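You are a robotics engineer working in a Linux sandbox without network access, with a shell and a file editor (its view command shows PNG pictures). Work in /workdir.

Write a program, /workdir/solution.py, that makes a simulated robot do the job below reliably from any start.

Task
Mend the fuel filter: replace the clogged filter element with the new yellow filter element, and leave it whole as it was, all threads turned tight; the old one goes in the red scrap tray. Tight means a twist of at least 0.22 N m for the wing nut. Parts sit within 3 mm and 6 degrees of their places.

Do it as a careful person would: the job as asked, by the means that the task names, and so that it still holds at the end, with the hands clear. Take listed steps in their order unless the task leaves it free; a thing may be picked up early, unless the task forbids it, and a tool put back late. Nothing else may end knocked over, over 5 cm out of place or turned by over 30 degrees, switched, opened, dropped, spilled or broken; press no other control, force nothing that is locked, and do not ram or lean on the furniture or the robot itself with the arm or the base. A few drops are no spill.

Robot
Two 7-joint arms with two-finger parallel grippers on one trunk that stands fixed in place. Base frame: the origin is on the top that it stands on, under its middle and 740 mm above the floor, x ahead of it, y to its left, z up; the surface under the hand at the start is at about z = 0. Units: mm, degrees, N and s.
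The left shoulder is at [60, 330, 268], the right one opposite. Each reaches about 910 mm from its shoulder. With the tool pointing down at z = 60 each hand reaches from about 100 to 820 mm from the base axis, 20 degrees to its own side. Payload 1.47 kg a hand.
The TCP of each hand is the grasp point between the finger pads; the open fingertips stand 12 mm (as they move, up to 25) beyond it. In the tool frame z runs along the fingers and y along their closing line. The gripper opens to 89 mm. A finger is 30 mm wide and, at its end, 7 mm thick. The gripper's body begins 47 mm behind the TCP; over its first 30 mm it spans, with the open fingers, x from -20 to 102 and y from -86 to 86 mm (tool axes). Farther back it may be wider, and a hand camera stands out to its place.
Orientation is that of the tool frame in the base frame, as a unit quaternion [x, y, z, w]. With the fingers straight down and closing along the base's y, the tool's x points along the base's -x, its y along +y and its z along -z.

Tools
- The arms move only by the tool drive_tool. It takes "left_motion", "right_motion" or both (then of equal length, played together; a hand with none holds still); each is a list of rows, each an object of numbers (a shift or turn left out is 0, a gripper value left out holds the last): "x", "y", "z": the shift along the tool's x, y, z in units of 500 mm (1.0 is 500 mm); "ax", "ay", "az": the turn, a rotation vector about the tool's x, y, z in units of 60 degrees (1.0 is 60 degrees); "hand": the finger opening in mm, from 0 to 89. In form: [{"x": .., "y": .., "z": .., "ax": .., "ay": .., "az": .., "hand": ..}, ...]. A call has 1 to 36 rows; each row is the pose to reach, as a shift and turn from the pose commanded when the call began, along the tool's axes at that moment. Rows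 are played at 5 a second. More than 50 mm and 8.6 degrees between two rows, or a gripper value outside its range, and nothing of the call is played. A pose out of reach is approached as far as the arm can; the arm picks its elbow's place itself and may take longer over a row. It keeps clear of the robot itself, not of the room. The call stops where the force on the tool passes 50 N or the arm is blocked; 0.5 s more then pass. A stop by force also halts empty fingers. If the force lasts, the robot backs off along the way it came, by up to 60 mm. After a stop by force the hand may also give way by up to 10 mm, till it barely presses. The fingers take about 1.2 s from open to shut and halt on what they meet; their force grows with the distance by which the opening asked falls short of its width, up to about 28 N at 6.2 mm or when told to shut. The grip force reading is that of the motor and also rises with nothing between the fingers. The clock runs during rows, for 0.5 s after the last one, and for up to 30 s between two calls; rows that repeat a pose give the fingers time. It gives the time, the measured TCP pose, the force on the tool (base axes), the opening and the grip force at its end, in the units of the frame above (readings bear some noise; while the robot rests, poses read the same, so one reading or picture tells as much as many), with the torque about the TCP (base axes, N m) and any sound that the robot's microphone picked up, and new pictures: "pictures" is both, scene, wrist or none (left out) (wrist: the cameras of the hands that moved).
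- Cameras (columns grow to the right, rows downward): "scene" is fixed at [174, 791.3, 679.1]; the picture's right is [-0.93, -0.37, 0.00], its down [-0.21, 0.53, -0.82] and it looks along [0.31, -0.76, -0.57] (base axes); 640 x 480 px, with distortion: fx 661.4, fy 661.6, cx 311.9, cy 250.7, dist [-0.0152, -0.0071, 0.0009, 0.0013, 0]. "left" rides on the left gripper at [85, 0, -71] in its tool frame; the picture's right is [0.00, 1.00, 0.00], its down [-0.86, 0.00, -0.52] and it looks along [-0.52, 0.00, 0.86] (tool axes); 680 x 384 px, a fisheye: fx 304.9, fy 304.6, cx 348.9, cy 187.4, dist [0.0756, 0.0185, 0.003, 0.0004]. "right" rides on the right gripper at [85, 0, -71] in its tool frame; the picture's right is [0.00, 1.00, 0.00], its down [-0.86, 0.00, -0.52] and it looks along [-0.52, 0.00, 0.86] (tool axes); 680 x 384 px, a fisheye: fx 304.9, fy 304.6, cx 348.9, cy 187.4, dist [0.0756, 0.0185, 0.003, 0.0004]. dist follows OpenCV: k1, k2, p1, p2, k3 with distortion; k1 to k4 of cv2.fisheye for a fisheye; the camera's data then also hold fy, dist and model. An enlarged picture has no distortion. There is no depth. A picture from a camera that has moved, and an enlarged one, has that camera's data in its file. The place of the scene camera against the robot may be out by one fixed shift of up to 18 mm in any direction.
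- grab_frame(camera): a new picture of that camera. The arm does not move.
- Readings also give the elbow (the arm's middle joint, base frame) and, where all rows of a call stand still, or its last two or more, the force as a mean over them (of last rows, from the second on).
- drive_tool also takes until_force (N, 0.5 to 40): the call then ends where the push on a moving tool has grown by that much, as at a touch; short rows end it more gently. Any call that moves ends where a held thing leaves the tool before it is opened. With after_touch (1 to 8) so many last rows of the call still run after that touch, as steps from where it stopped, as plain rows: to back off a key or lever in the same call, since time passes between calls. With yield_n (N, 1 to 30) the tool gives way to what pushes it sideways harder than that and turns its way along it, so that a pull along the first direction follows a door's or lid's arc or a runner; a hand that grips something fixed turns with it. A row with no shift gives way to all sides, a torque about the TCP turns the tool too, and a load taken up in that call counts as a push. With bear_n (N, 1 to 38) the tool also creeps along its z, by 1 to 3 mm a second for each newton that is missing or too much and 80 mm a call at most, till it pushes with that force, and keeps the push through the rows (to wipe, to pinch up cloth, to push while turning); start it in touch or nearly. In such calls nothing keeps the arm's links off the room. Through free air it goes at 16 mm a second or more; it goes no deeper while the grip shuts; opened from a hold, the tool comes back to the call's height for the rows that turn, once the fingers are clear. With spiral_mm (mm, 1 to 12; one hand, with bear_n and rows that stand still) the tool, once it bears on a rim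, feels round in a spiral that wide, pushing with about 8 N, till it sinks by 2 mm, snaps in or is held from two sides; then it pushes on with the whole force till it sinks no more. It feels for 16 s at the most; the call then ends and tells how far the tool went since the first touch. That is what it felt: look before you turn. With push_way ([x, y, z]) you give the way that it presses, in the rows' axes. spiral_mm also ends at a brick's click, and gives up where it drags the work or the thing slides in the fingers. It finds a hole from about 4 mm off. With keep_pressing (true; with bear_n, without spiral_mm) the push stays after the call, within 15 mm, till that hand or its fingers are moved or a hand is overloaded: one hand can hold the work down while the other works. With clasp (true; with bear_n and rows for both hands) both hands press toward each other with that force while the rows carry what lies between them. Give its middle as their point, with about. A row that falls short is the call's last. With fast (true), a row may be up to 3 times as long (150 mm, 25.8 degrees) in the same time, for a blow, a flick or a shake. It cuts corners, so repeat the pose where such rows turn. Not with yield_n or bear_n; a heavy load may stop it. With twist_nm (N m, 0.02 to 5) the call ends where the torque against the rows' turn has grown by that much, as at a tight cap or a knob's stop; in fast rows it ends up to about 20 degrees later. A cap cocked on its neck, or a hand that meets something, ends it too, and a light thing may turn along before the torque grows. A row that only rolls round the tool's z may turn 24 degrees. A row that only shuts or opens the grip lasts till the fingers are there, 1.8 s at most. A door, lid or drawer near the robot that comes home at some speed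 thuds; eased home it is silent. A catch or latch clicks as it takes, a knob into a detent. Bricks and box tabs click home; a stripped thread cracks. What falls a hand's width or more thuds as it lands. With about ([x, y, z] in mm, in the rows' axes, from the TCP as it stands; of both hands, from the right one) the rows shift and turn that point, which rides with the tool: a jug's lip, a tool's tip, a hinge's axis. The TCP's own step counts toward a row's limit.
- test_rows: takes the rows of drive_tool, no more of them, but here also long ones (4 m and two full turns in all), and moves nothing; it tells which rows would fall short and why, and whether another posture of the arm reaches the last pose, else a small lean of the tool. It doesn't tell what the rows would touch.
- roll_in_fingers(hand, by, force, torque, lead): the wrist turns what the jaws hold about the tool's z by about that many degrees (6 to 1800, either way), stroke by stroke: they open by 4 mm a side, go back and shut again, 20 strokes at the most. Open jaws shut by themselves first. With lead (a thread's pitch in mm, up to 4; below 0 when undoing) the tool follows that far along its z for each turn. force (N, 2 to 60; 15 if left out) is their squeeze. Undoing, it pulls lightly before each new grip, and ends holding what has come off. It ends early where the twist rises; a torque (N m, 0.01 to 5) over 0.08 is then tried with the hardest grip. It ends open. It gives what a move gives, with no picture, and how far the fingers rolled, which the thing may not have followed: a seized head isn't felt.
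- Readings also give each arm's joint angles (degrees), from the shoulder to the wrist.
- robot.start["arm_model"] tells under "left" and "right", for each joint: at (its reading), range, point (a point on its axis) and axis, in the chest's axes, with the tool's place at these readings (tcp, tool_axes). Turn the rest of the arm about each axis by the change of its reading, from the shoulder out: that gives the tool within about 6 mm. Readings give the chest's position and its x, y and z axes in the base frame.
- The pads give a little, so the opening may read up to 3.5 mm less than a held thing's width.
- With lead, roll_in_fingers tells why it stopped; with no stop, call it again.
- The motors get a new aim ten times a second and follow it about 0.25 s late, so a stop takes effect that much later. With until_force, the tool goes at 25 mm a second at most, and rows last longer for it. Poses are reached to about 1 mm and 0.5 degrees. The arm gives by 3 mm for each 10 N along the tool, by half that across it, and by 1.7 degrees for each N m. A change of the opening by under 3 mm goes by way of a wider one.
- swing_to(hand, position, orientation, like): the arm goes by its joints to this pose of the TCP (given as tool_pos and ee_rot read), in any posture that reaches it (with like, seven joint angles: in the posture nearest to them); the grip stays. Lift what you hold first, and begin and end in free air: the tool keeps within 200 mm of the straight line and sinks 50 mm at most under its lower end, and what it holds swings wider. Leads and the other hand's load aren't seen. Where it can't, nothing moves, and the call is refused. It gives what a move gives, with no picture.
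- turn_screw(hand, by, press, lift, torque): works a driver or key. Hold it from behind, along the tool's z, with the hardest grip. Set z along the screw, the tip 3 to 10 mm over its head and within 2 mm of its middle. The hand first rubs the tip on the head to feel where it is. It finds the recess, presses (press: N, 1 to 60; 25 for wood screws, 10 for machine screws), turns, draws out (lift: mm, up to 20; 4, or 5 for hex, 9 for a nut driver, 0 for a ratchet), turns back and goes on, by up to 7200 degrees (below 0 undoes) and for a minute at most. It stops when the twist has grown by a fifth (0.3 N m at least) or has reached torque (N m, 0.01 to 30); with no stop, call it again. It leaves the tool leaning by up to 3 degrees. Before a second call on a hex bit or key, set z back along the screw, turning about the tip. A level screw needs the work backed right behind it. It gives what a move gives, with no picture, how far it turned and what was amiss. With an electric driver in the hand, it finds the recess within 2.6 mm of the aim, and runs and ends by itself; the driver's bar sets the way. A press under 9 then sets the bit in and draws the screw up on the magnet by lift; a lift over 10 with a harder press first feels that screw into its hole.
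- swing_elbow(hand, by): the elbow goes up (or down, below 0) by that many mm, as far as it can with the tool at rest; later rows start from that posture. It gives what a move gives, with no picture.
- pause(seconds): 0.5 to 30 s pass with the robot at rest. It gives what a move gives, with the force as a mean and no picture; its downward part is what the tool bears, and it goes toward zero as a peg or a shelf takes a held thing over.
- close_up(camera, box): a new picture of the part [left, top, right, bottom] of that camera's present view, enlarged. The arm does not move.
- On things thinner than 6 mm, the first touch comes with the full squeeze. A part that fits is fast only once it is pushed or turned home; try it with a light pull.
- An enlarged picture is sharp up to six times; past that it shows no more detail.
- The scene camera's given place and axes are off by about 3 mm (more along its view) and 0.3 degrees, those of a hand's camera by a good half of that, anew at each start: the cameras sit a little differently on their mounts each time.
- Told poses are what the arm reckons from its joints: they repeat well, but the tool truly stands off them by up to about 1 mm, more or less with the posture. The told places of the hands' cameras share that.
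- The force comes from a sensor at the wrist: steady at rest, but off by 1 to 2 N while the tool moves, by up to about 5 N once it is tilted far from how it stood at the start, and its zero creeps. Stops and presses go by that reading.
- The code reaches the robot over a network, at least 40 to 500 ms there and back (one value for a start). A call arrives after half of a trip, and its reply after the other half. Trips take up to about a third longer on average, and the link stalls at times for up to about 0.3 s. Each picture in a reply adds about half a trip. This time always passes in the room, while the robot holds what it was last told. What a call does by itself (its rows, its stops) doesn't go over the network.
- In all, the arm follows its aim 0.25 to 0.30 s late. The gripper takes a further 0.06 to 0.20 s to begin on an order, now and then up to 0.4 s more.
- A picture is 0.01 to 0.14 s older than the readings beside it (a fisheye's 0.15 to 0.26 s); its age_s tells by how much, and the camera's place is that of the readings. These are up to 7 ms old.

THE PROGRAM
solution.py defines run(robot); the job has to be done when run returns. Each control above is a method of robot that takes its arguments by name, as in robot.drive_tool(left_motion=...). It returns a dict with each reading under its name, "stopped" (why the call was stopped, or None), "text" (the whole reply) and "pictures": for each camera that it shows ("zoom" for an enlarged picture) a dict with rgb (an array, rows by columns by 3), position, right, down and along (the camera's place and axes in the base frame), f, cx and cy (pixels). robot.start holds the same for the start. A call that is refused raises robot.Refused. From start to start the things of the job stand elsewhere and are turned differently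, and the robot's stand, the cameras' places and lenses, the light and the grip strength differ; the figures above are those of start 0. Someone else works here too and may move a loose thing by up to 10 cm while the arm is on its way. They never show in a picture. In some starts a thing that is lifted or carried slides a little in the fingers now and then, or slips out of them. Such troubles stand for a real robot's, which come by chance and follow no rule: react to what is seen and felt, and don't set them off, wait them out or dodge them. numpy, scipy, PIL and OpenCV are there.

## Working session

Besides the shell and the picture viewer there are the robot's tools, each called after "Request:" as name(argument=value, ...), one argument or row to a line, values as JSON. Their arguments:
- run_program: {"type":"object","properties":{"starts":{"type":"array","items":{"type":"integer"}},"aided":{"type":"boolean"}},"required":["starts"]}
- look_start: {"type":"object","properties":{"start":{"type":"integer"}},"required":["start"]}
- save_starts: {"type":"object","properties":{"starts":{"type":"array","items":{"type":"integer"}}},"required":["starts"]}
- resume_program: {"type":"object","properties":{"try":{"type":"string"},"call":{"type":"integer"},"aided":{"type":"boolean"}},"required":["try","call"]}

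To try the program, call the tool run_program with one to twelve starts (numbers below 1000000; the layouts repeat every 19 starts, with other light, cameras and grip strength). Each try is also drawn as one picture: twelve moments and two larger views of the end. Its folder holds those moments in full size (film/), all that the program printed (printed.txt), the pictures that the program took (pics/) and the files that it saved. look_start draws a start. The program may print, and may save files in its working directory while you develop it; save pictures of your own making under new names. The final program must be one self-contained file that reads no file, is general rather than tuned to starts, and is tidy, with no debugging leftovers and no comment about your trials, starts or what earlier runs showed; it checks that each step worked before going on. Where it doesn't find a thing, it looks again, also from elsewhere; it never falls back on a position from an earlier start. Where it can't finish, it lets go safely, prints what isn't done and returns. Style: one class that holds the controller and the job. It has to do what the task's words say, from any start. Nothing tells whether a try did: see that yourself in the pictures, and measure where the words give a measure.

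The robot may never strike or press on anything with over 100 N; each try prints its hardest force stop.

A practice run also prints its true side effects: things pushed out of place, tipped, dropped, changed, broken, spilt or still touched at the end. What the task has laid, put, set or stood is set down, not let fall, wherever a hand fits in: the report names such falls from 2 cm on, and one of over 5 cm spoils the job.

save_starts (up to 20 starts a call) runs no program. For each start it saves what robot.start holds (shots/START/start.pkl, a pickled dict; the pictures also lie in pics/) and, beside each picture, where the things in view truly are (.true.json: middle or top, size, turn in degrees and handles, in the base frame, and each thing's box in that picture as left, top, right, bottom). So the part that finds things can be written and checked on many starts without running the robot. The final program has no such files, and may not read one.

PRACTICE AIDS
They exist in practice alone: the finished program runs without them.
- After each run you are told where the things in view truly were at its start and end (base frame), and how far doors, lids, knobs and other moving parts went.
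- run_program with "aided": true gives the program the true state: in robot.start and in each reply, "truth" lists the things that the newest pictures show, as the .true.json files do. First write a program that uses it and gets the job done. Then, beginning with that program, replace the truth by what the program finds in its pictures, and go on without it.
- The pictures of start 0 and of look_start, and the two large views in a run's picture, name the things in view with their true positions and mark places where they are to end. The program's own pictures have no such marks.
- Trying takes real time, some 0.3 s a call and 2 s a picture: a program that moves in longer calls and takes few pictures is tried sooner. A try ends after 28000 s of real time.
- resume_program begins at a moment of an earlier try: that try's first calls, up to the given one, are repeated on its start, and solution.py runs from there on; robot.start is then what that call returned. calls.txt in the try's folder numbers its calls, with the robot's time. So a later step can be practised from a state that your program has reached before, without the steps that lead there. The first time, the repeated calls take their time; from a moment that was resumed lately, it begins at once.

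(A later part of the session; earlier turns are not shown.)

View /workdir/view/scene_0.jpg

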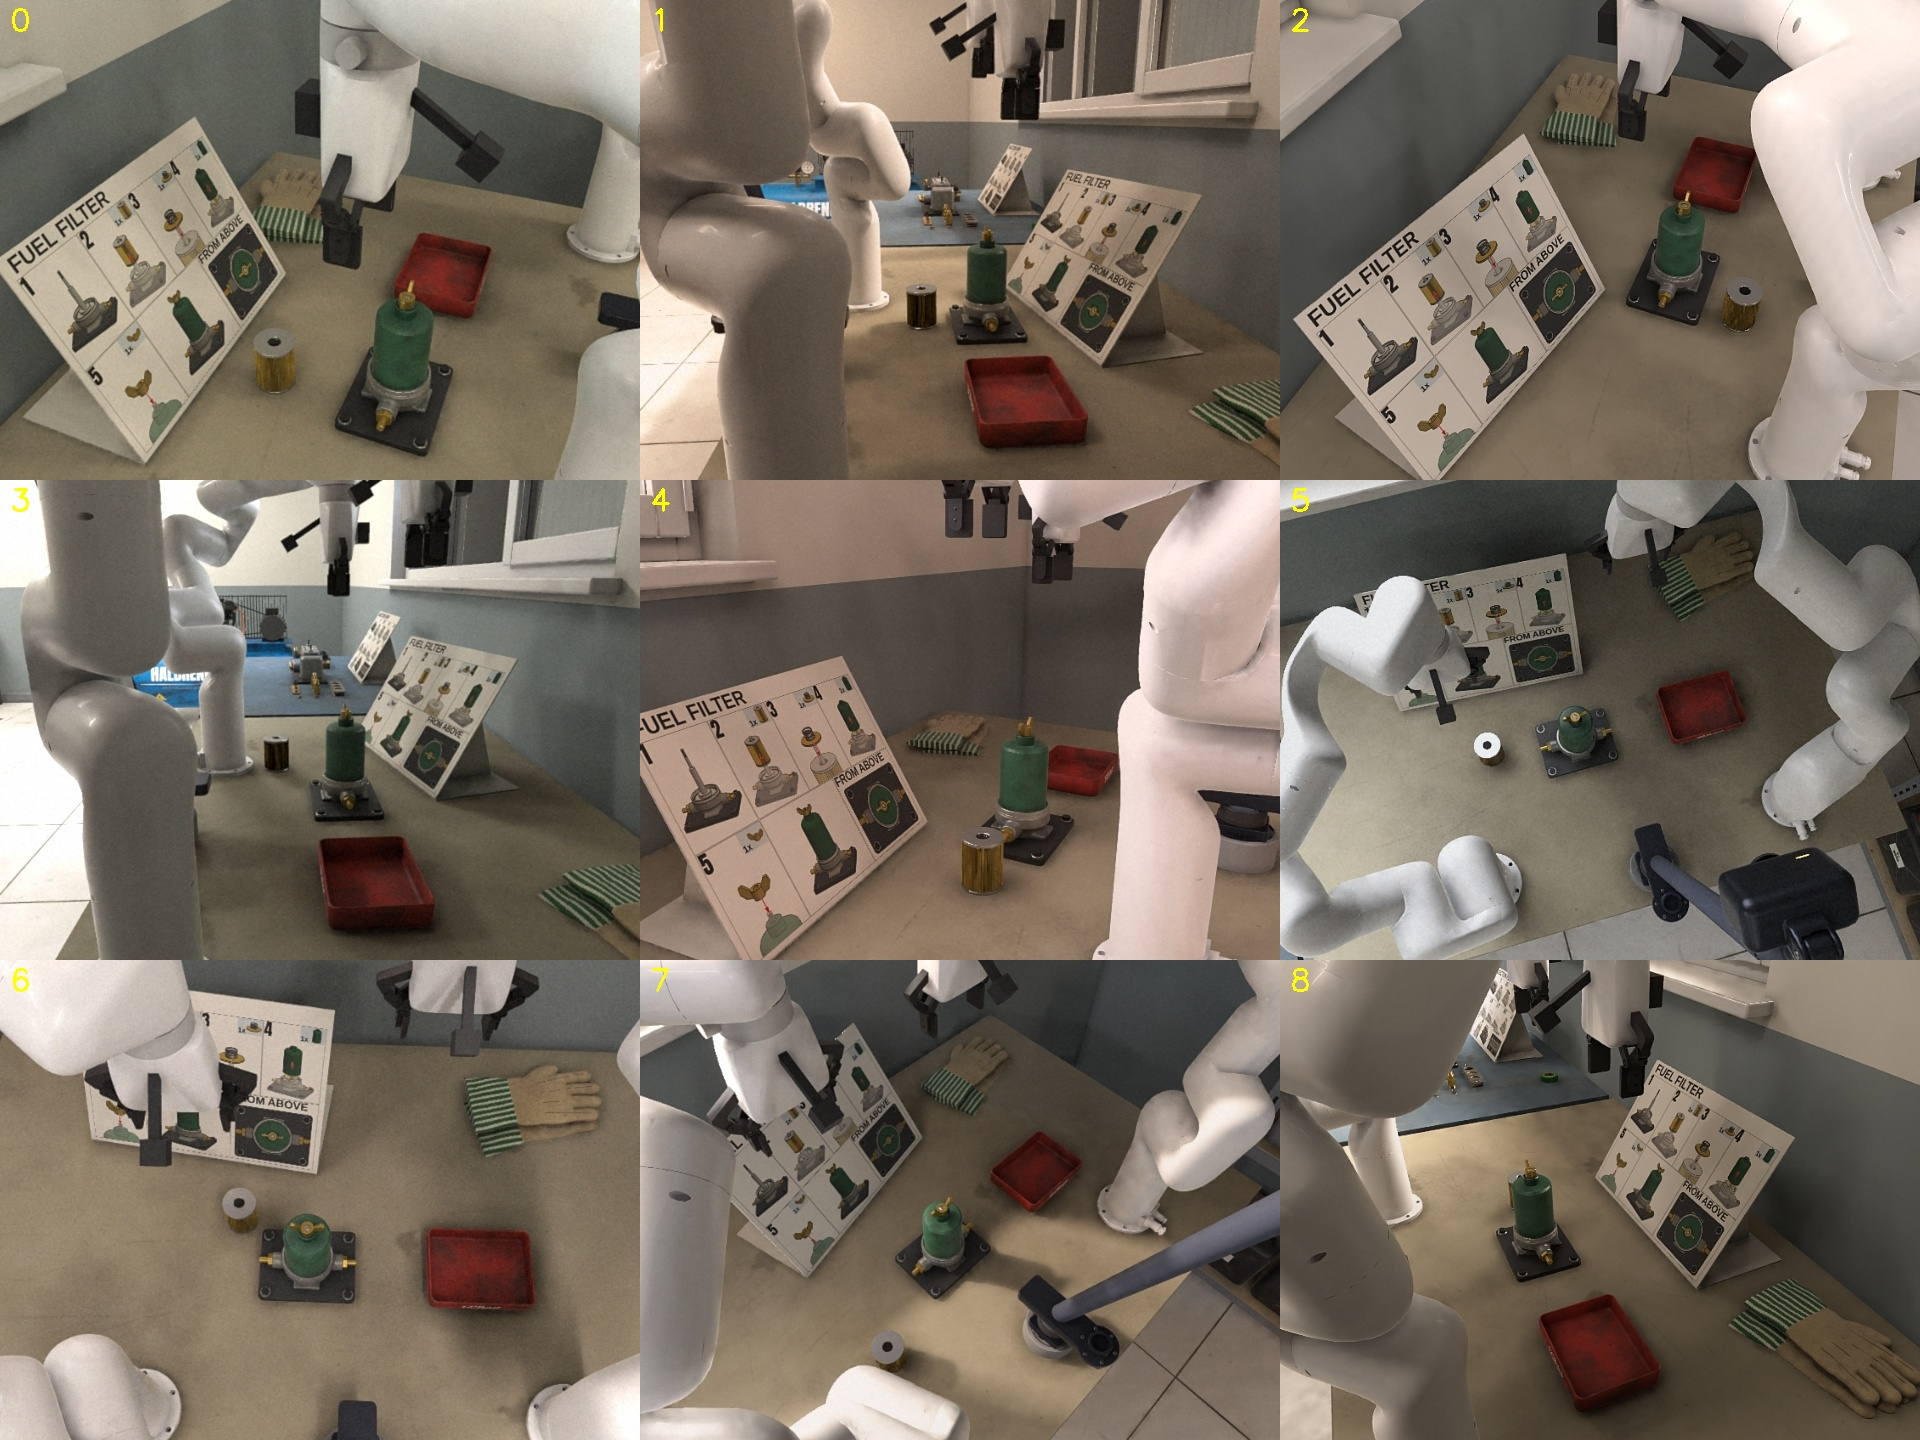

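View /workdir/view/scene_9.jpg

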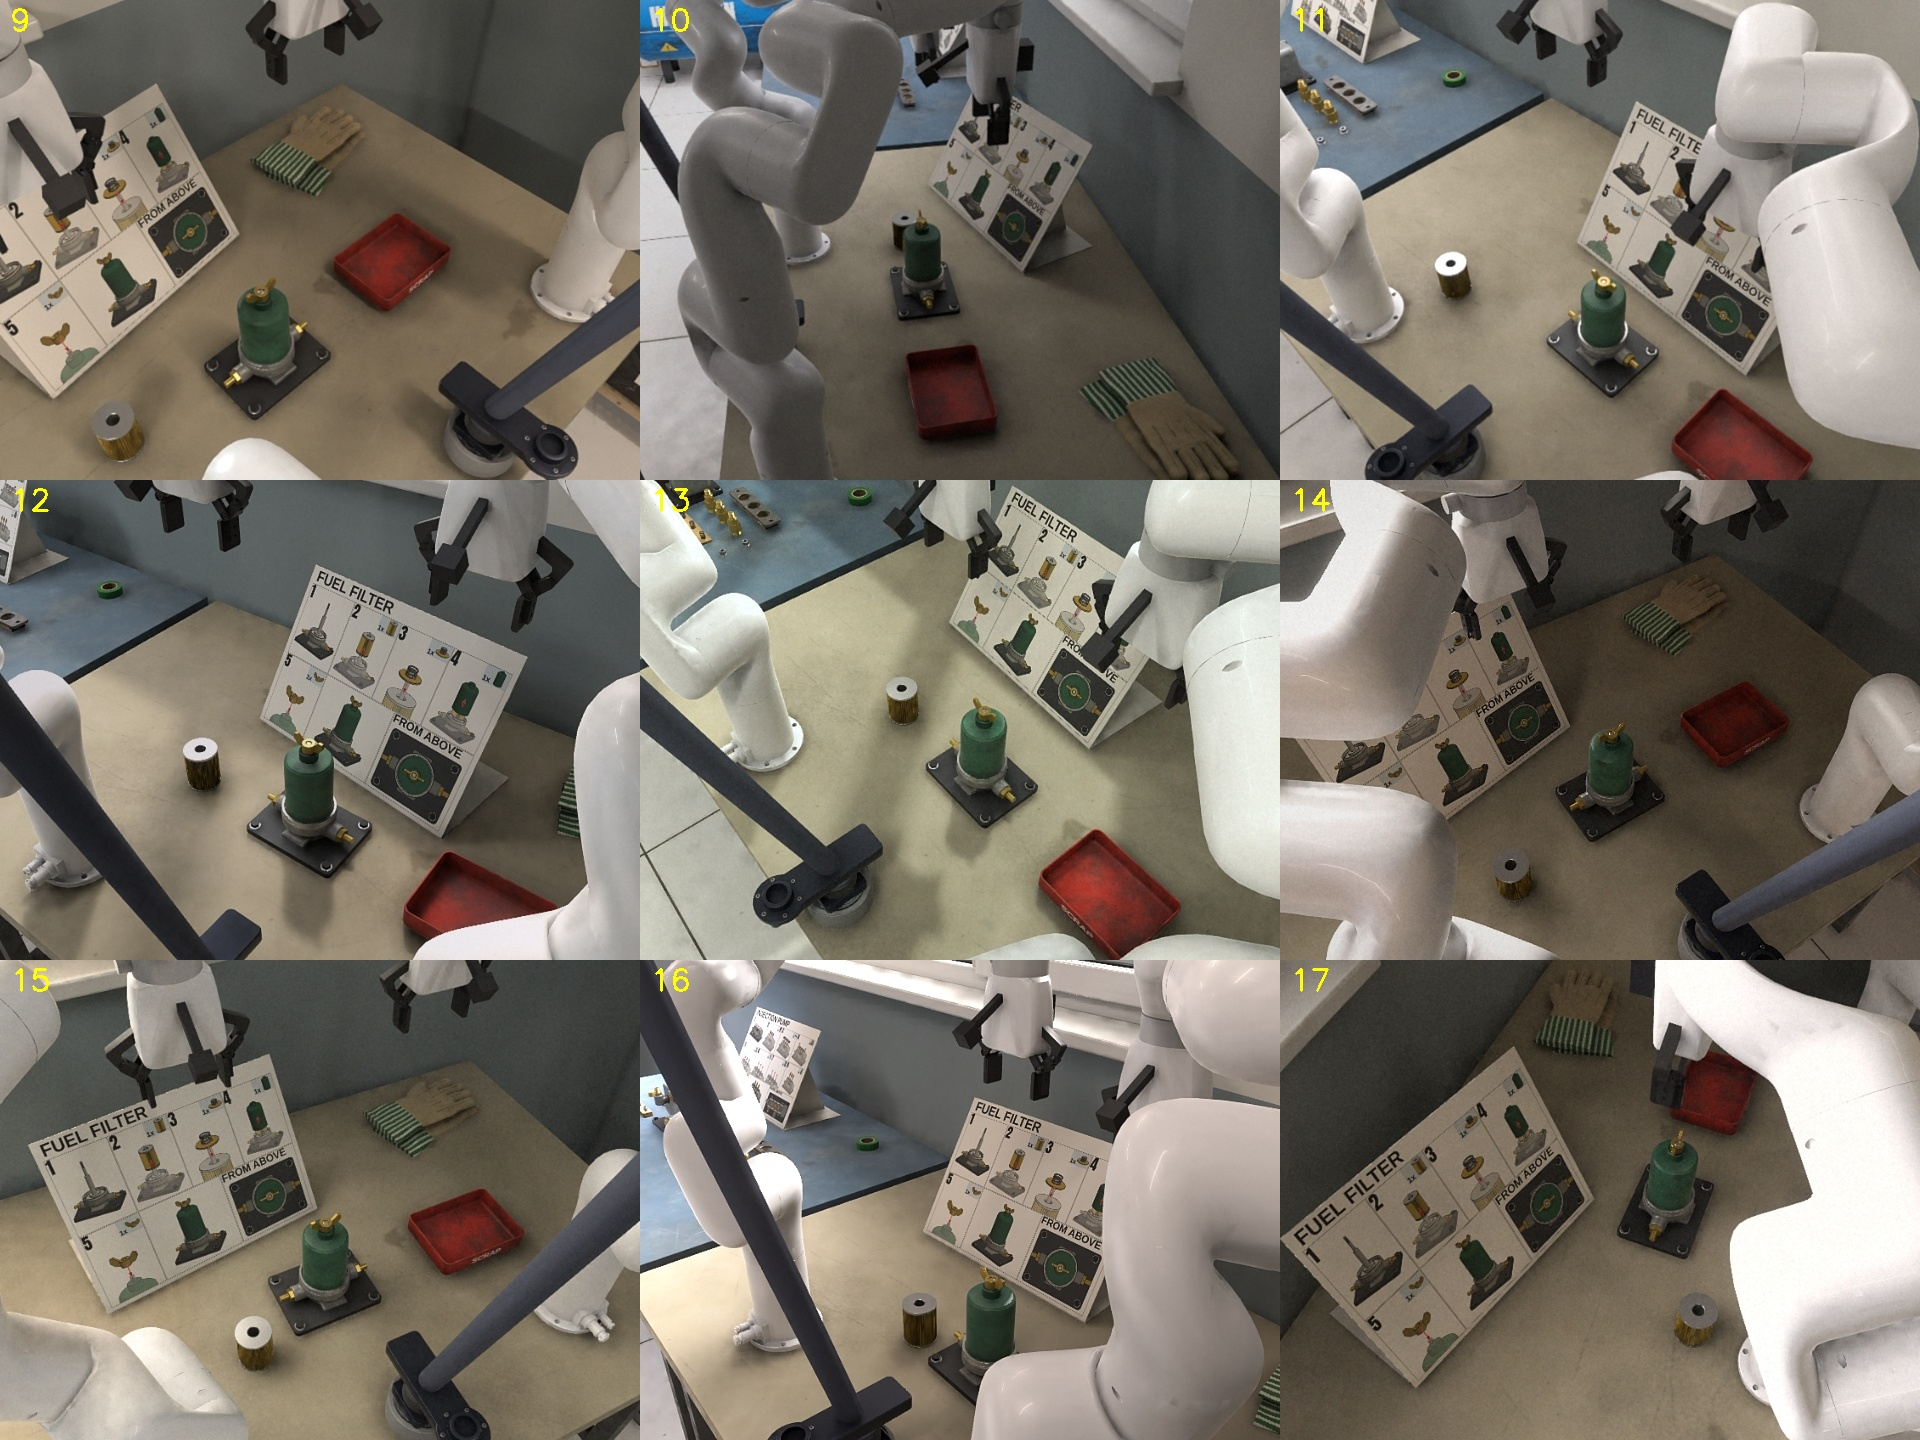

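View /workdir/view/left_0.jpg

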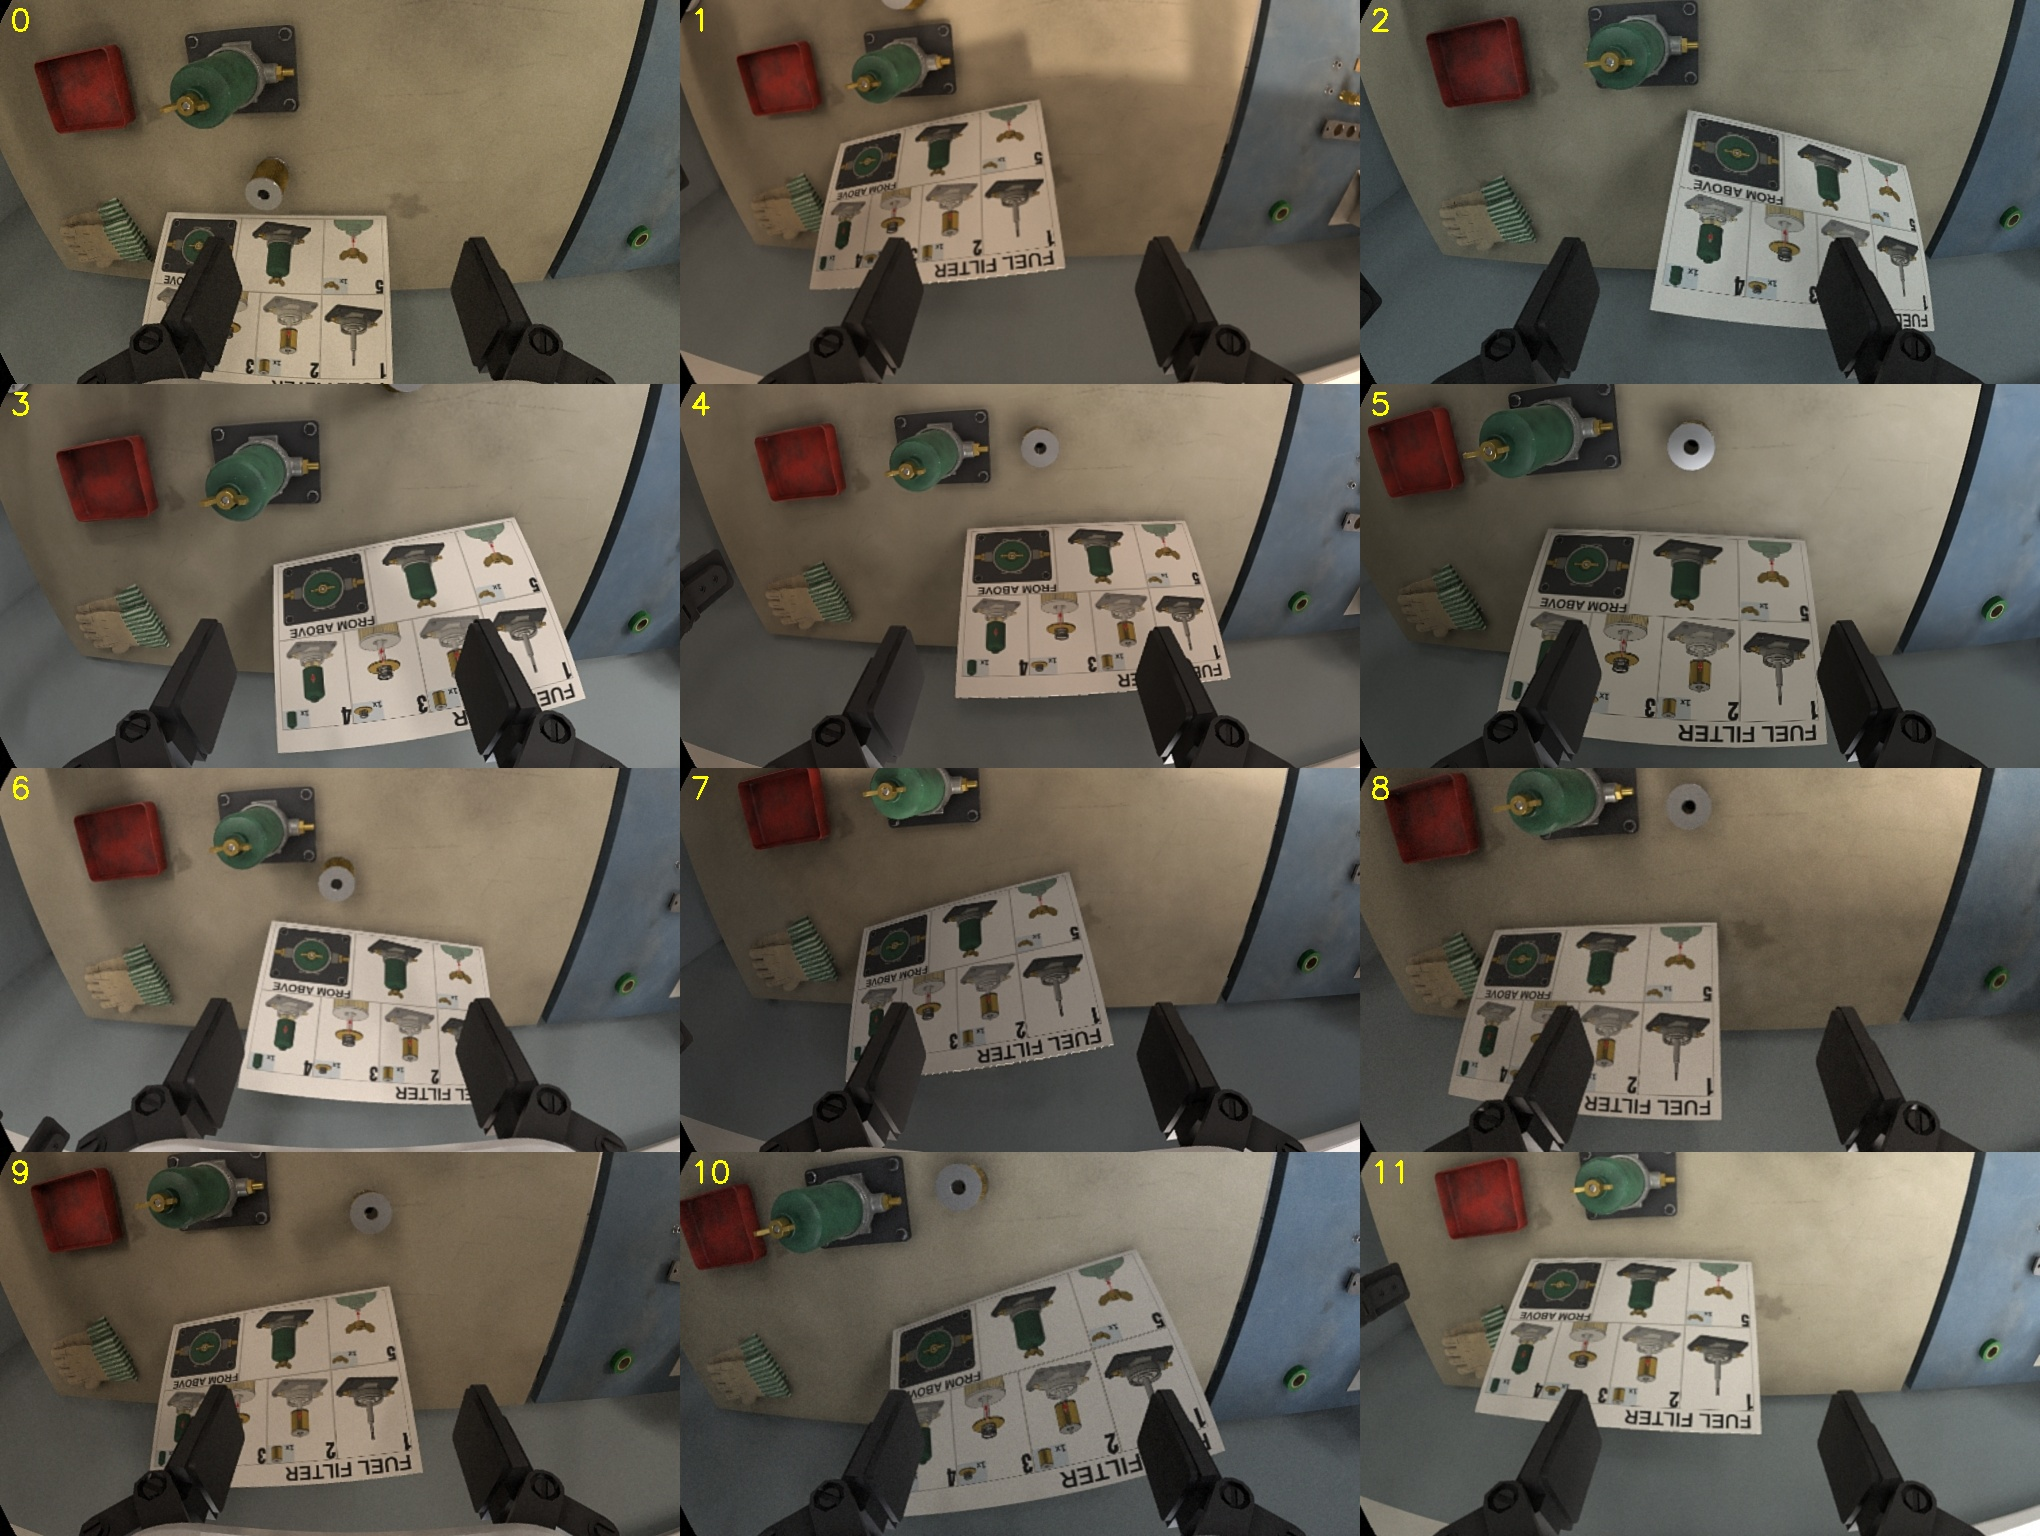

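```bash
cd /workdir; cat > solution.py <<'EOF'
import numpy as np, cv2
def run(robot):
    def z(cam, box, name):
        r = robot.close_up(camera=cam, box=box)
        p = r['pictures']['zoom']
        print(name, {k:(v if k!='rgb' else v.shape) for k,v in p.items()})
        print(r['text'])
        cv2.imwrite(name+'.png', p['rgb'][:,:,::-1])
    z('scene',[0,110,290,400],'leaf')
    z('scene',[50,230,170,350],'leaf1')
    z('scene',[110,170,230,290],'leaf2')
    z('scene',[350,270,460,380],'nut')
    z('right',[330,160,590,355],'leafr')
    z('right',[390,230,470,310],'leafr3')
    z('left',[300,285,400,375],'leafl1')
    z('left',[140,60,240,140],'nutl')
    z('left',[230,145,310,225],'el')
EOF
```

```text
(no output)
```

Request:
run_program(
  starts=[0],
  aided=true,
)

```text
start 0: the program ran to its end; ended at 6 s after 9 calls; force stops 0; side effects: none; picture: runs/002_start0/film.png
truly, at the start (base frame, mm): yellow filter element middle [472.0, 209.0, 36.0], turned 177.0 degrees; filter canister middle [305.0, 180.0, 108.0], turned -90.0 degrees; wing nut middle [305.0, 180.0, 177.0], turned -90.0 degrees; red scrap tray top [305.0, -105.0, 4.0], turned -90.0 degrees; scrap tray middle [305.0, -105.0, 18.0], turned -90.0 degrees
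truly, at the end (base frame, mm): yellow filter element middle [472.0, 209.0, 36.0], turned 177.0 degrees; filter canister middle [305.0, 180.0, 108.0], turned -90.0 degrees; wing nut middle [305.0, 180.0, 177.0], turned -90.0 degrees; red scrap tray top [305.0, -105.0, 4.0], turned -90.0 degrees; scrap tray middle [305.0, -105.0, 18.0], turned -90.0 degrees
ts own
leaf1 {'position': array([174. , 791.3, 679.1]), 'right': array([-0.9273, -0.3744,  0.    ]), 'down': array([-0.2141,  0.5303, -0.8203]), 'along': array([ 0.3071, -0.7607, -0.5719]), 'f': 2637.8, 'cx': 1127.9, 'cy': 83.0, 'age_s': 0.125, 'rgb': (480, 640, 3)}
3.99 times; it has an f, cx and cy of its own
leaf2 {'position': array([174. , 791.3, 679.1]), 'right': array([-0.9273, -0.3744,  0.    ]), 'down': array([-0.2141,  0.5303, -0.8203]), 'along': array([ 0.3071, -0.7607, -0.5719]), 'f': 2639.6, 'cx': 887.7, 'cy': 323.1, 'age_s': 0.12, 'rgb': (480, 640, 3)}
3.99 times; it has an f, cx and cy of its own
nut {'position': array([174. , 791.3, 679.1]), 'right': array([-0.9273, -0.3744,  0.    ]), 'down': array([-0.2141,  0.5303, -0.8203]), 'along': array([ 0.3071, -0.7607, -0.5719]), 'f': 2886.6, 'cx': -86.4, 'cy': -84.3, 'age_s': 0.132, 'rgb': (480, 640, 3)}
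4.36 times; it has an f, cx and cy of its own
leafr {'position': array([306.4,   9.3, 488.5]), 'right': array([-7.e-04,  1.e+00, -8.e-04]), 'down': array([0.8554, 0.0011, 0.518 ]), 'along': array([ 5.180e-01, -3.000e-04, -8.554e-01]), 'f': 621.5, 'cx': 41.5, 'cy': 150.9, 'age_s': 0.192, 'rgb': (680, 680, 3)}
2.04 times; it has an f, cx and cy of its own
leafr3 {'position': array([306.4,   9.3, 488.5]), 'right': array([-7.e-04,  1.e+00, -8.e-04]), 'down': array([0.8554, 0.0011, 0.518 ]), 'along': array([ 5.180e-01, -3.000e-04, -8.554e-01]), 'f': 2288.8, 'cx': -311.0, 'cy': -323.3, 'age_s': 0.177, 'rgb': (680, 680, 3)}
7.51 times; it has an f, cx and cy of its own
leafl1 {'position': array([237.6, 333. , 439.7]), 'right': array([-6.e-04,  1.e+00, -4.e-04]), 'down': array([8.562e-01, 7.000e-04, 5.166e-01]), 'along': array([ 5.166e-01,  1.000e-04, -8.562e-01]), 'f': 1860.7, 'cx': 332.3, 'cy': -605.3, 'age_s': 0.221, 'rgb': (680, 680, 3)}
6.10 times; it has an f, cx and cy of its own
nutl {'position': array([237.6, 333. , 439.7]), 'right': array([-6.e-04,  1.e+00, -4.e-04]), 'down': array([8.562e-01, 7.000e-04, 5.166e-01]), 'along': array([ 0.5166, -0.    , -0.8562]), 'f': 1526.6, 'cx': 1247.3, 'cy': 844.3, 'age_s': 0.213, 'rgb': (680, 680, 3)}
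5.01 times; it has an f, cx and cy of its own
el {'position': array([237.6, 333. , 439.7]), 'right': array([-7.e-04,  1.e+00, -4.e-04]), 'down': array([8.563e-01, 7.000e-04, 5.166e-01]), 'along': array([ 5.166e-01,  1.000e-04, -8.563e-01]), 'f': 2431.4, 'cx': 991.6, 'cy': 360.0, 'age_s': 0.214, 'rgb': (680, 680, 3)}
7.97 times; it has an f, cx and cy of its own
```

```bash
cd /workdir; ls -R runs/002_start0 | head -60; cat runs/002_start0/calls.txt; python3 -c "
import cv2,numpy as np,glob
d='runs/002_start0/'
def L(n):
    f=glob.glob(d+'**/'+n+'.png',recursive=True)[0]
    im=cv2.imread(f); o=np.zeros((680,680,3),np.uint8); o[:im.shape[0],:im.shape[1]]=im; return o
cv2.imwrite('view/a.jpg',np.vstack([np.hstack([L('leaf'),L('leaf1'),L('leaf2')]),np.hstack([L('nut'),L('leafr')[::-1,::-1],L('leafr3')[::-1,::-1]]),np.hstack([L('leafl1')[::-1,::-1],L('nutl'),L('el')])]))
"
```

```text
runs/002_start0:
calls.txt
el.png
film
film.png
leaf.png
leaf1.png
leaf2.png
leafl1.png
leafr.png
leafr3.png
nut.png
nutl.png
pics
printed.txt
solution.py

runs/002_start0/film:
00_0s.png
01_0s.png
02_0s.png
03_5s.png
04_5s.png
05_5s.png
06_5s.png
07_5s.png
08_5s.png
09_6s.png
10_6s.png
11_6s.png

runs/002_start0/pics:
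000_left.json
000_left.png
000_right.json
000_right.png
000_scene.json
000_scene.png
001_zoom.json
001_zoom.png
002_zoom.json
002_zoom.png
003_zoom.json
003_zoom.png
004_zoom.json
004_zoom.png
005_zoom.json
005_zoom.png
006_zoom.json
006_zoom.png
007_zoom.json
007_zoom.png
008_zoom.json
008_zoom.png
009_zoom.json
009_zoom.png
1 0.2 s close_up
2 0.8 s close_up
3 1.5 s close_up
4 2.2 s close_up
5 2.8 s close_up
6 3.4 s close_up
7 4.1 s close_up
8 4.7 s close_up
9 5.4 s close_up
```

View /workdir/view/a.jpg

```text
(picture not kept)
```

```bash
cd /workdir; python3 -c "
import pickle, numpy as np, json, cv2
for s in range(19):
    d=pickle.load(open(f'shots/{s}/start.pkl','rb'))
    print(s, d['left_joint angles'], d['left_elbow'], d['right_joint angles'], d['right_elbow'], d['pictures']['left']['f'], d['pictures']['left']['cx'], d['pictures']['left']['cy'])
"
```

```text
0 [60.7, -55.1, -31.8, 126.5, -26.3, 102.8, -145.0] [-21.0, 531.1, 472.0] [39.8, 2.1, 6.0, 83.1, -0.3, 94.8, -134.2] [105.0, -284.8, 559.0] 304.9 348.9 187.4
1 [-56.1, -37.2, 22.6, 104.3, 14.4, 110.2, 147.5] [-0.9, 204.0, 531.2] [48.6, -6.5, 4.9, 98.2, 0.6, 88.1, -126.5] [69.1, -312.9, 565.0] 304.9 348.9 187.4
2 [69.0, -31.5, -27.4, 112.8, -14.0, 95.6, -136.1] [42.0, 444.0, 541.9] [43.7, -12.2, -5.3, 100.3, -1.1, 91.9, -141.6] [56.1, -340.9, 564.9] 304.9 348.9 187.4
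3 [61.3, -47.8, -23.1, 124.6, -17.2, 100.3, -137.8] [-10.9, 501.8, 501.0] [38.2, -0.3, 5.1, 83.1, 0.1, 97.3, -136.6] [96.8, -295.0, 561.0] 304.9 348.9 187.4
4 [80.0, -41.4, -29.6, 106.0, -20.5, 110.7, -130.5] [58.2, 492.0, 518.0] [42.3, -17.4, 4.3, 107.6, 1.3, 89.8, -133.6] [28.9, -353.1, 562.9] 304.9 348.9 187.4
5 [81.0, -53.4, -40.1, 120.6, -32.2, 103.1, -133.7] [60.1, 544.0, 474.9] [19.2, 4.8, 15.1, 75.0, -1.2, 100.4, -145.9] [125.9, -292.1, 556.0] 304.9 348.9 187.4
6 [63.0, -35.3, -23.0, 108.4, -13.4, 104.3, -139.5] [19.1, 455.0, 535.2] [23.2, 4.4, 10.2, 74.4, -0.8, 101.3, -146.6] [124.1, -292.0, 555.9] 304.9 348.9 187.4
7 [67.6, -30.5, -25.7, 103.8, -13.1, 103.8, -138.1] [40.1, 438.1, 545.1] [51.4, -15.1, -13.3, 97.8, -3.5, 96.9, -141.9] [52.0, -359.0, 564.0] 304.9 348.9 187.4
8 [72.5, -39.0, -37.7, 113.2, -22.9, 98.7, -142.1] [45.0, 485.0, 521.9] [47.4, -14.5, -9.1, 104.4, -2.3, 89.8, -141.4] [51.1, -352.9, 564.9] 304.9 348.9 187.4
9 [83.2, -53.9, -40.5, 109.4, -34.6, 112.6, -138.3] [68.9, 546.1, 473.0] [36.7, -3.9, 4.8, 88.7, 0.2, 95.1, -138.4] [83.1, -307.0, 564.0] 304.9 348.9 187.4
10 [-53.0, -38.9, 27.2, 121.7, 16.7, 93.7, 149.9] [-10.1, 198.2, 524.8] [36.0, -1.5, 6.1, 82.4, 0.1, 99.1, -137.9] [93.0, -299.0, 562.0] 304.9 348.9 187.4
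11 [49.1, -13.1, -11.7, 90.5, -2.7, 102.3, -142.9] [56.9, 349.2, 565.1] [63.0, -34.8, -24.8, 122.3, -13.9, 89.9, -137.7] [22.0, -454.0, 535.9] 304.9 348.9 187.4
12 [67.2, -43.0, -23.9, 111.2, -17.0, 108.5, -136.3] [16.0, 490.0, 515.0] [48.1, -14.2, -10.2, 99.6, -2.4, 94.3, -141.9] [52.0, -352.0, 565.0] 304.9 348.9 187.4
13 [70.3, -31.4, -29.1, 118.9, -14.7, 89.2, -135.0] [46.1, 445.1, 541.9] [68.8, -31.5, -27.5, 114.7, -14.0, 93.7, -136.1] [41.9, -445.0, 542.0] 304.9 348.9 187.4
14 [53.1, -13.4, -13.9, 99.2, -3.2, 93.8, -140.5] [58.9, 351.8, 564.9] [67.1, -32.3, -25.5, 106.7, -13.7, 102.7, -137.8] [35.7, -446.1, 540.9] 304.9 348.9 187.4
15 [74.0, -33.3, -29.8, 110.7, -16.0, 98.6, -134.1] [51.0, 455.0, 537.9] [67.1, -30.0, -25.8, 108.9, -12.7, 98.4, -137.6] [40.0, -435.7, 545.0] 304.9 348.9 187.4
16 [56.2, -17.8, -17.3, 102.1, -5.3, 94.8, -140.9] [49.9, 373.0, 562.0] [56.3, -21.1, -18.0, 111.4, -6.4, 88.8, -140.5] [41.0, -388.0, 558.9] 304.9 348.9 187.4
17 [76.2, -48.3, -25.3, 108.2, -20.7, 115.6, -130.5] [37.0, 516.8, 497.9] [43.8, -15.4, 4.3, 106.9, 1.1, 88.5, -132.2] [37.8, -346.0, 564.1] 304.9 348.9 187.4
18 [68.4, -46.8, -24.7, 116.0, -18.5, 107.2, -134.7] [14.1, 505.9, 503.1] [36.7, -2.7, 5.5, 87.2, 0.3, 95.5, -137.7] [87.9, -303.1, 562.9] 304.9 348.9 187.4
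```

View /workdir/runs/002_start0/film.png

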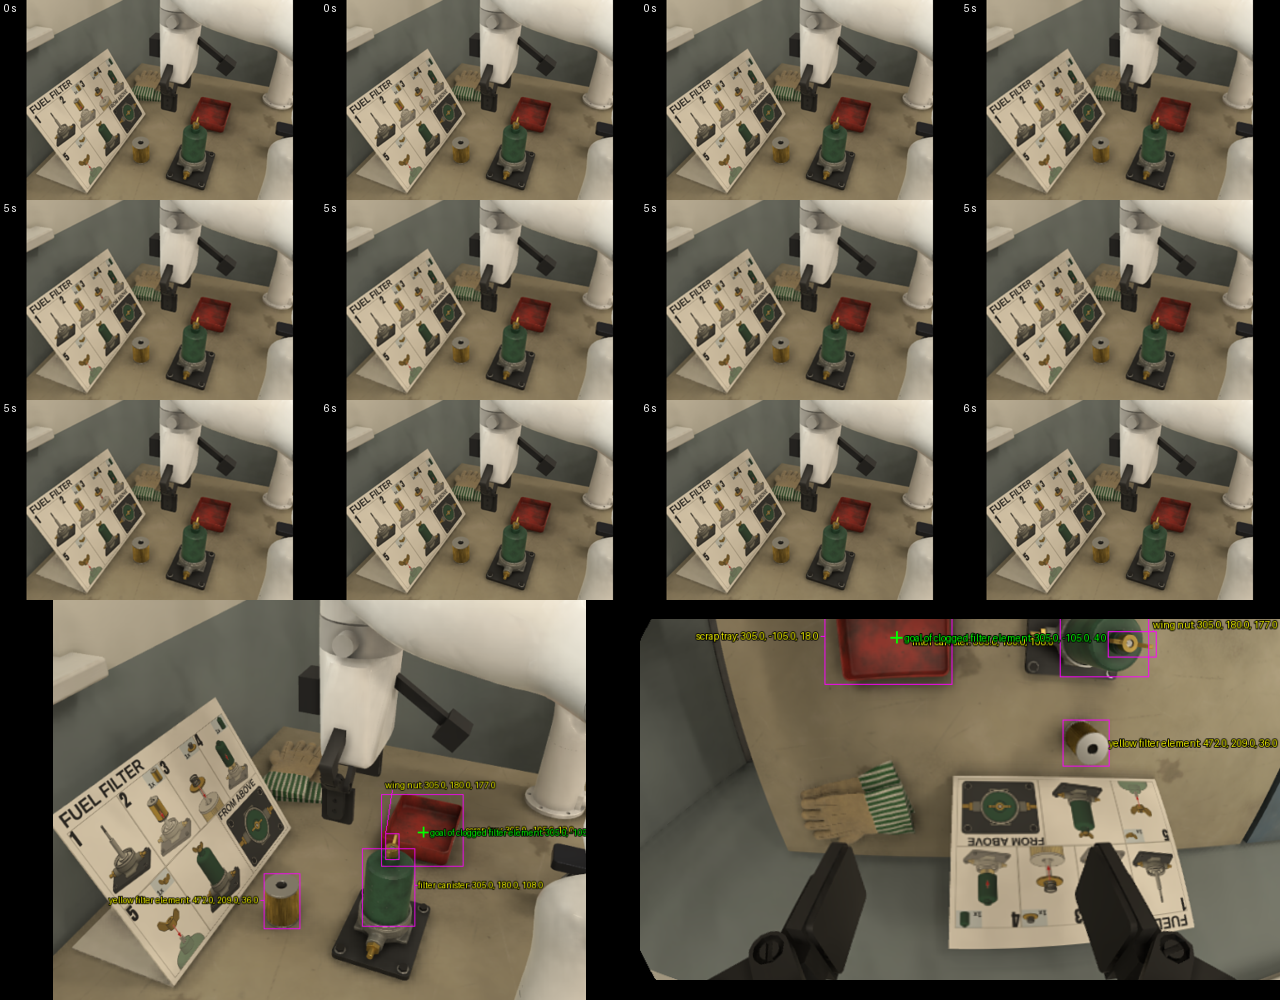

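```bash
cd /workdir; cat > base.py <<'EOF'
import numpy as np, cv2, json, pickle
from scipy.spatial.transform import Rotation as Rot

def down(yaw=0.0, tilt=0.0):
    return Rot.from_euler('z', yaw, degrees=True) * Rot.from_quat([0, 1, 0, 0]) * Rot.from_euler('y', tilt, degrees=True)

class B:
    def __init__(s, robot):
        s.robot = robot; s.last = robot.start; s.n = 0; s.truth = {}
        s.note(robot.start)
    def note(s, r):
        if 'left_tool_pos' in r: s.last = r
        t = r.get('truth')
        if t:
            for o in (t['things'] if isinstance(t, dict) else t): s.truth[o['name']] = o
        return r
    def pos(s, h): return np.array(s.last[h + '_tool_pos'], float)
    def rot(s, h): return Rot.from_quat(s.last[h + '_ee_rot'])
    def show(s, h, tag=''):
        r = s.last
        R = s.rot(h).as_matrix()
        print(tag, 't', r['time'], r[h+'_tool_pos'], 'yaw %.1f' % np.degrees(np.arctan2(-R[1,0], -R[0,0])), 'zax', R[:2,2].round(3), 'F', r[h+'_ft_force'], 'T', r[h+'_wrist_torque'], 'w', r[h+'_gripper_width'], 'gf', r[h+'_finger_force'], 'j7', r[h+'_joint angles'][6], 'stop', r['stopped'], s.extra(r))
    def extra(s, r):
        return [l for l in r['text'].split('\n') if not l.startswith(('left_', 'right_', 'time', 'chest'))]
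    def rows(s, h, p, R, step=30, astep=7.5, grip=None, n=None):
        p0, R0 = s.pos(h), s.rot(h)
        d = R0.inv().apply(np.array(p, float) - p0); w = np.degrees((R0.inv() * R).as_rotvec())
        n = n or max(1, int(np.ceil(max(np.linalg.norm(d) / step, np.linalg.norm(w) / astep))))
        out = []
        for i in range(1, n + 1):
            a = i / n
            row = dict(zip(('x','y','z','ax','ay','az'), map(float, np.r_[d * a / 500, w * a / 60])))
            if grip is not None: row['hand'] = grip
            out.append(row)
        return out
    def drive(s, h, rows, **k):
        return s.note(s.robot.drive_tool(**{h + '_motion': rows}, **k))
    def move(s, h, p, R=None, step=30, astep=7.5, grip=None, **k):
        R = s.rot(h) if R is None else R
        while True:
            rows = s.rows(h, p, R, step, astep, grip)
            r = s.drive(h, rows[:36], **k)
            if len(rows) <= 36 or r['stopped']: return r
    def grip(s, h, w, n=1):
        return s.drive(h, [{'hand': w}] * n)
    def rel(s, h, z=0, az=0, x=0, y=0, n=1, **k):
        return s.drive(h, [{'x': x*i/n/500, 'y': y*i/n/500, 'z': z*i/n/500, 'az': az*i/n/60} for i in range(1, n+1)], **k)
    def pic(s, cam):
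        return s.note(s.robot.grab_frame(camera=cam))['pictures'][cam]
    def zoom(s, cam, box):
        return s.note(s.robot.close_up(camera=cam, box=[int(b) for b in box]))['pictures']['zoom']
    def tr(s, *names):
        for k, o in s.truth.items():
            if not names or any(n in k for n in names): print('   ', {a: b for a, b in o.items() if a != 'box'})
EOF
cat > mk.sh <<'EOF'
#!/bin/bash
cat base.py "$1" > solution.py
EOF
chmod +x mk.sh
cat > e1.py <<'EOF'
def run(robot):
    s = B(robot)
    print(robot.start['truth'])
    r = robot.test_rows(left_motion=s.rows('left', [177,318,250], down(0), n=2))
    print({k:v for k,v in r.items() if k!='pictures'})
    s.move('left',[330,400,400],down(0)); s.show('left')
    s.move('right',[330,-330,400],down(0)); s.show('right')
    for h,pts in (('left',[(177,318),(168,243),(198,323),(187,198),(186,119),(190,181),(305,180),(255,130),(305,-305),(255,-255)]),('right',[(177,318),(168,243),(344,364),(305,180),(255,-255)])):
      for (x,y) in pts:
        for yaw in (0,-90,90,170):
            rows = s.rows(h,[x,y,250],down(yaw),n=2)+s.rows(h,[x,y,50],down(yaw),n=1)
            try:
                r = robot.test_rows(**{h+'_motion':rows})
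                print(h,x,y,yaw,r['text'])
            except robot.Refused as e: print(h,x,y,yaw,'refused',e)
EOF
./mk.sh e1.py
```

```text
(no output)
```

Request:
run_program(
  starts=[3],
  aided=true,
)

```text
start 3: the program ran to its end; ended at 11 s after 63 calls; force stops 0; side effects: none; picture: runs/003_start3/film.png
truly, at the start (base frame, mm): yellow filter element middle [177.0, 318.0, 36.0], turned -22.0 degrees; filter canister middle [305.0, 130.0, 108.0], turned -90.0 degrees; wing nut middle [305.0, 130.0, 177.0], turned -90.0 degrees; red scrap tray top [305.0, -155.0, 4.0], turned -90.0 degrees; leaflet middle [524.0, 349.0, 133.0], turned -77.0 degrees
truly, at the end (base frame, mm): yellow filter element middle [177.0, 318.0, 36.0], turned -22.0 degrees; filter canister middle [305.0, 130.0, 108.0], turned -90.0 degrees; wing nut middle [305.0, 130.0, 177.0], turned -90.0 degrees; red scrap tray top [305.0, -155.0, 4.0], turned -90.0 degrees; leaflet middle [524.0, 349.0, 133.0], turned -77.0 degrees; scrap tray middle [305.0, -155.0, 18.0], turned -90.0 degrees
short by 149.0 mm and 0.0 degrees; another posture of the arm reaches the last pose)
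right 168 243 -90 every row is in reach
right 168 243 90 right hand would fall short: row 2, 3 (row 2: joint 1 at its end (1 is at the shoulder); short by 110.0 mm and 16.0 degrees; another posture of the arm reaches the last pose)
right 168 243 170 right hand would fall short: row 2, 3 (row 2: joint 1, 7 at its end (1 is at the shoulder); short by 204.0 mm and 57.0 degrees; another posture of the arm reaches the last pose)
right 344 364 0 right hand would fall short: row 2, 3 (row 2: the arm would meet the other arm; short by 95.0 mm and 0.0 degrees; no clear posture reaches the last pose from here; it does with the tool turned by [30.0, 0.0, 0.0] degrees about the base axes)
right 344 364 -90 right hand would fall short: row 2, 3 (row 2: the arm would meet the other arm; short by 95.0 mm and 12.0 degrees; no clear posture reaches the last pose from here; it does with the tool turned by [30.0, 0.0, 0.0] degrees about the base axes)
right 344 364 90 right hand would fall short: row 2, 3 (row 2: joint 1 at its end (1 is at the shoulder); short by 250.0 mm and 32.0 degrees; no clear posture reaches the last pose from here; it does with the tool turned by [30.0, 0.0, 0.0] degrees about the base axes)
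right 344 364 170 right hand would fall short: row 2, 3 (row 2: joint 1, 7 at its end (1 is at the shoulder); short by 307.0 mm and 74.0 degrees; no clear posture reaches the last pose from here; it does with the tool turned by [30.0, -5.0, 0.0] degrees about the base axes)
right 305 180 0 every row is in reach
right 305 180 -90 every row is in reach
right 305 180 90 right hand would fall short: row 2, 3 (row 2: joint 1 at its end (1 is at the shoulder); short by 53.0 mm and 9.0 degrees; another posture of the arm reaches the last pose)
right 305 180 170 right hand would fall short: row 2, 3 (row 2: joint 1, 7 at its end (1 is at the shoulder); short by 198.0 mm and 64.0 degrees; another posture of the arm reaches the last pose)
right 255 -255 0 every row is in reach
right 255 -255 -90 every row is in reach
right 255 -255 90 right hand would fall short: row 3 (row 3: joint 2, 7 at its end (1 is at the shoulder); short by 131.0 mm and 0.0 degrees; another posture of the arm reaches the last pose)
right 255 -255 170 right hand would fall short: row 2, 3 (row 2: the arm would meet the robot's body; short by 53.0 mm and 49.0 degrees; another posture of the arm reaches the last pose)
```

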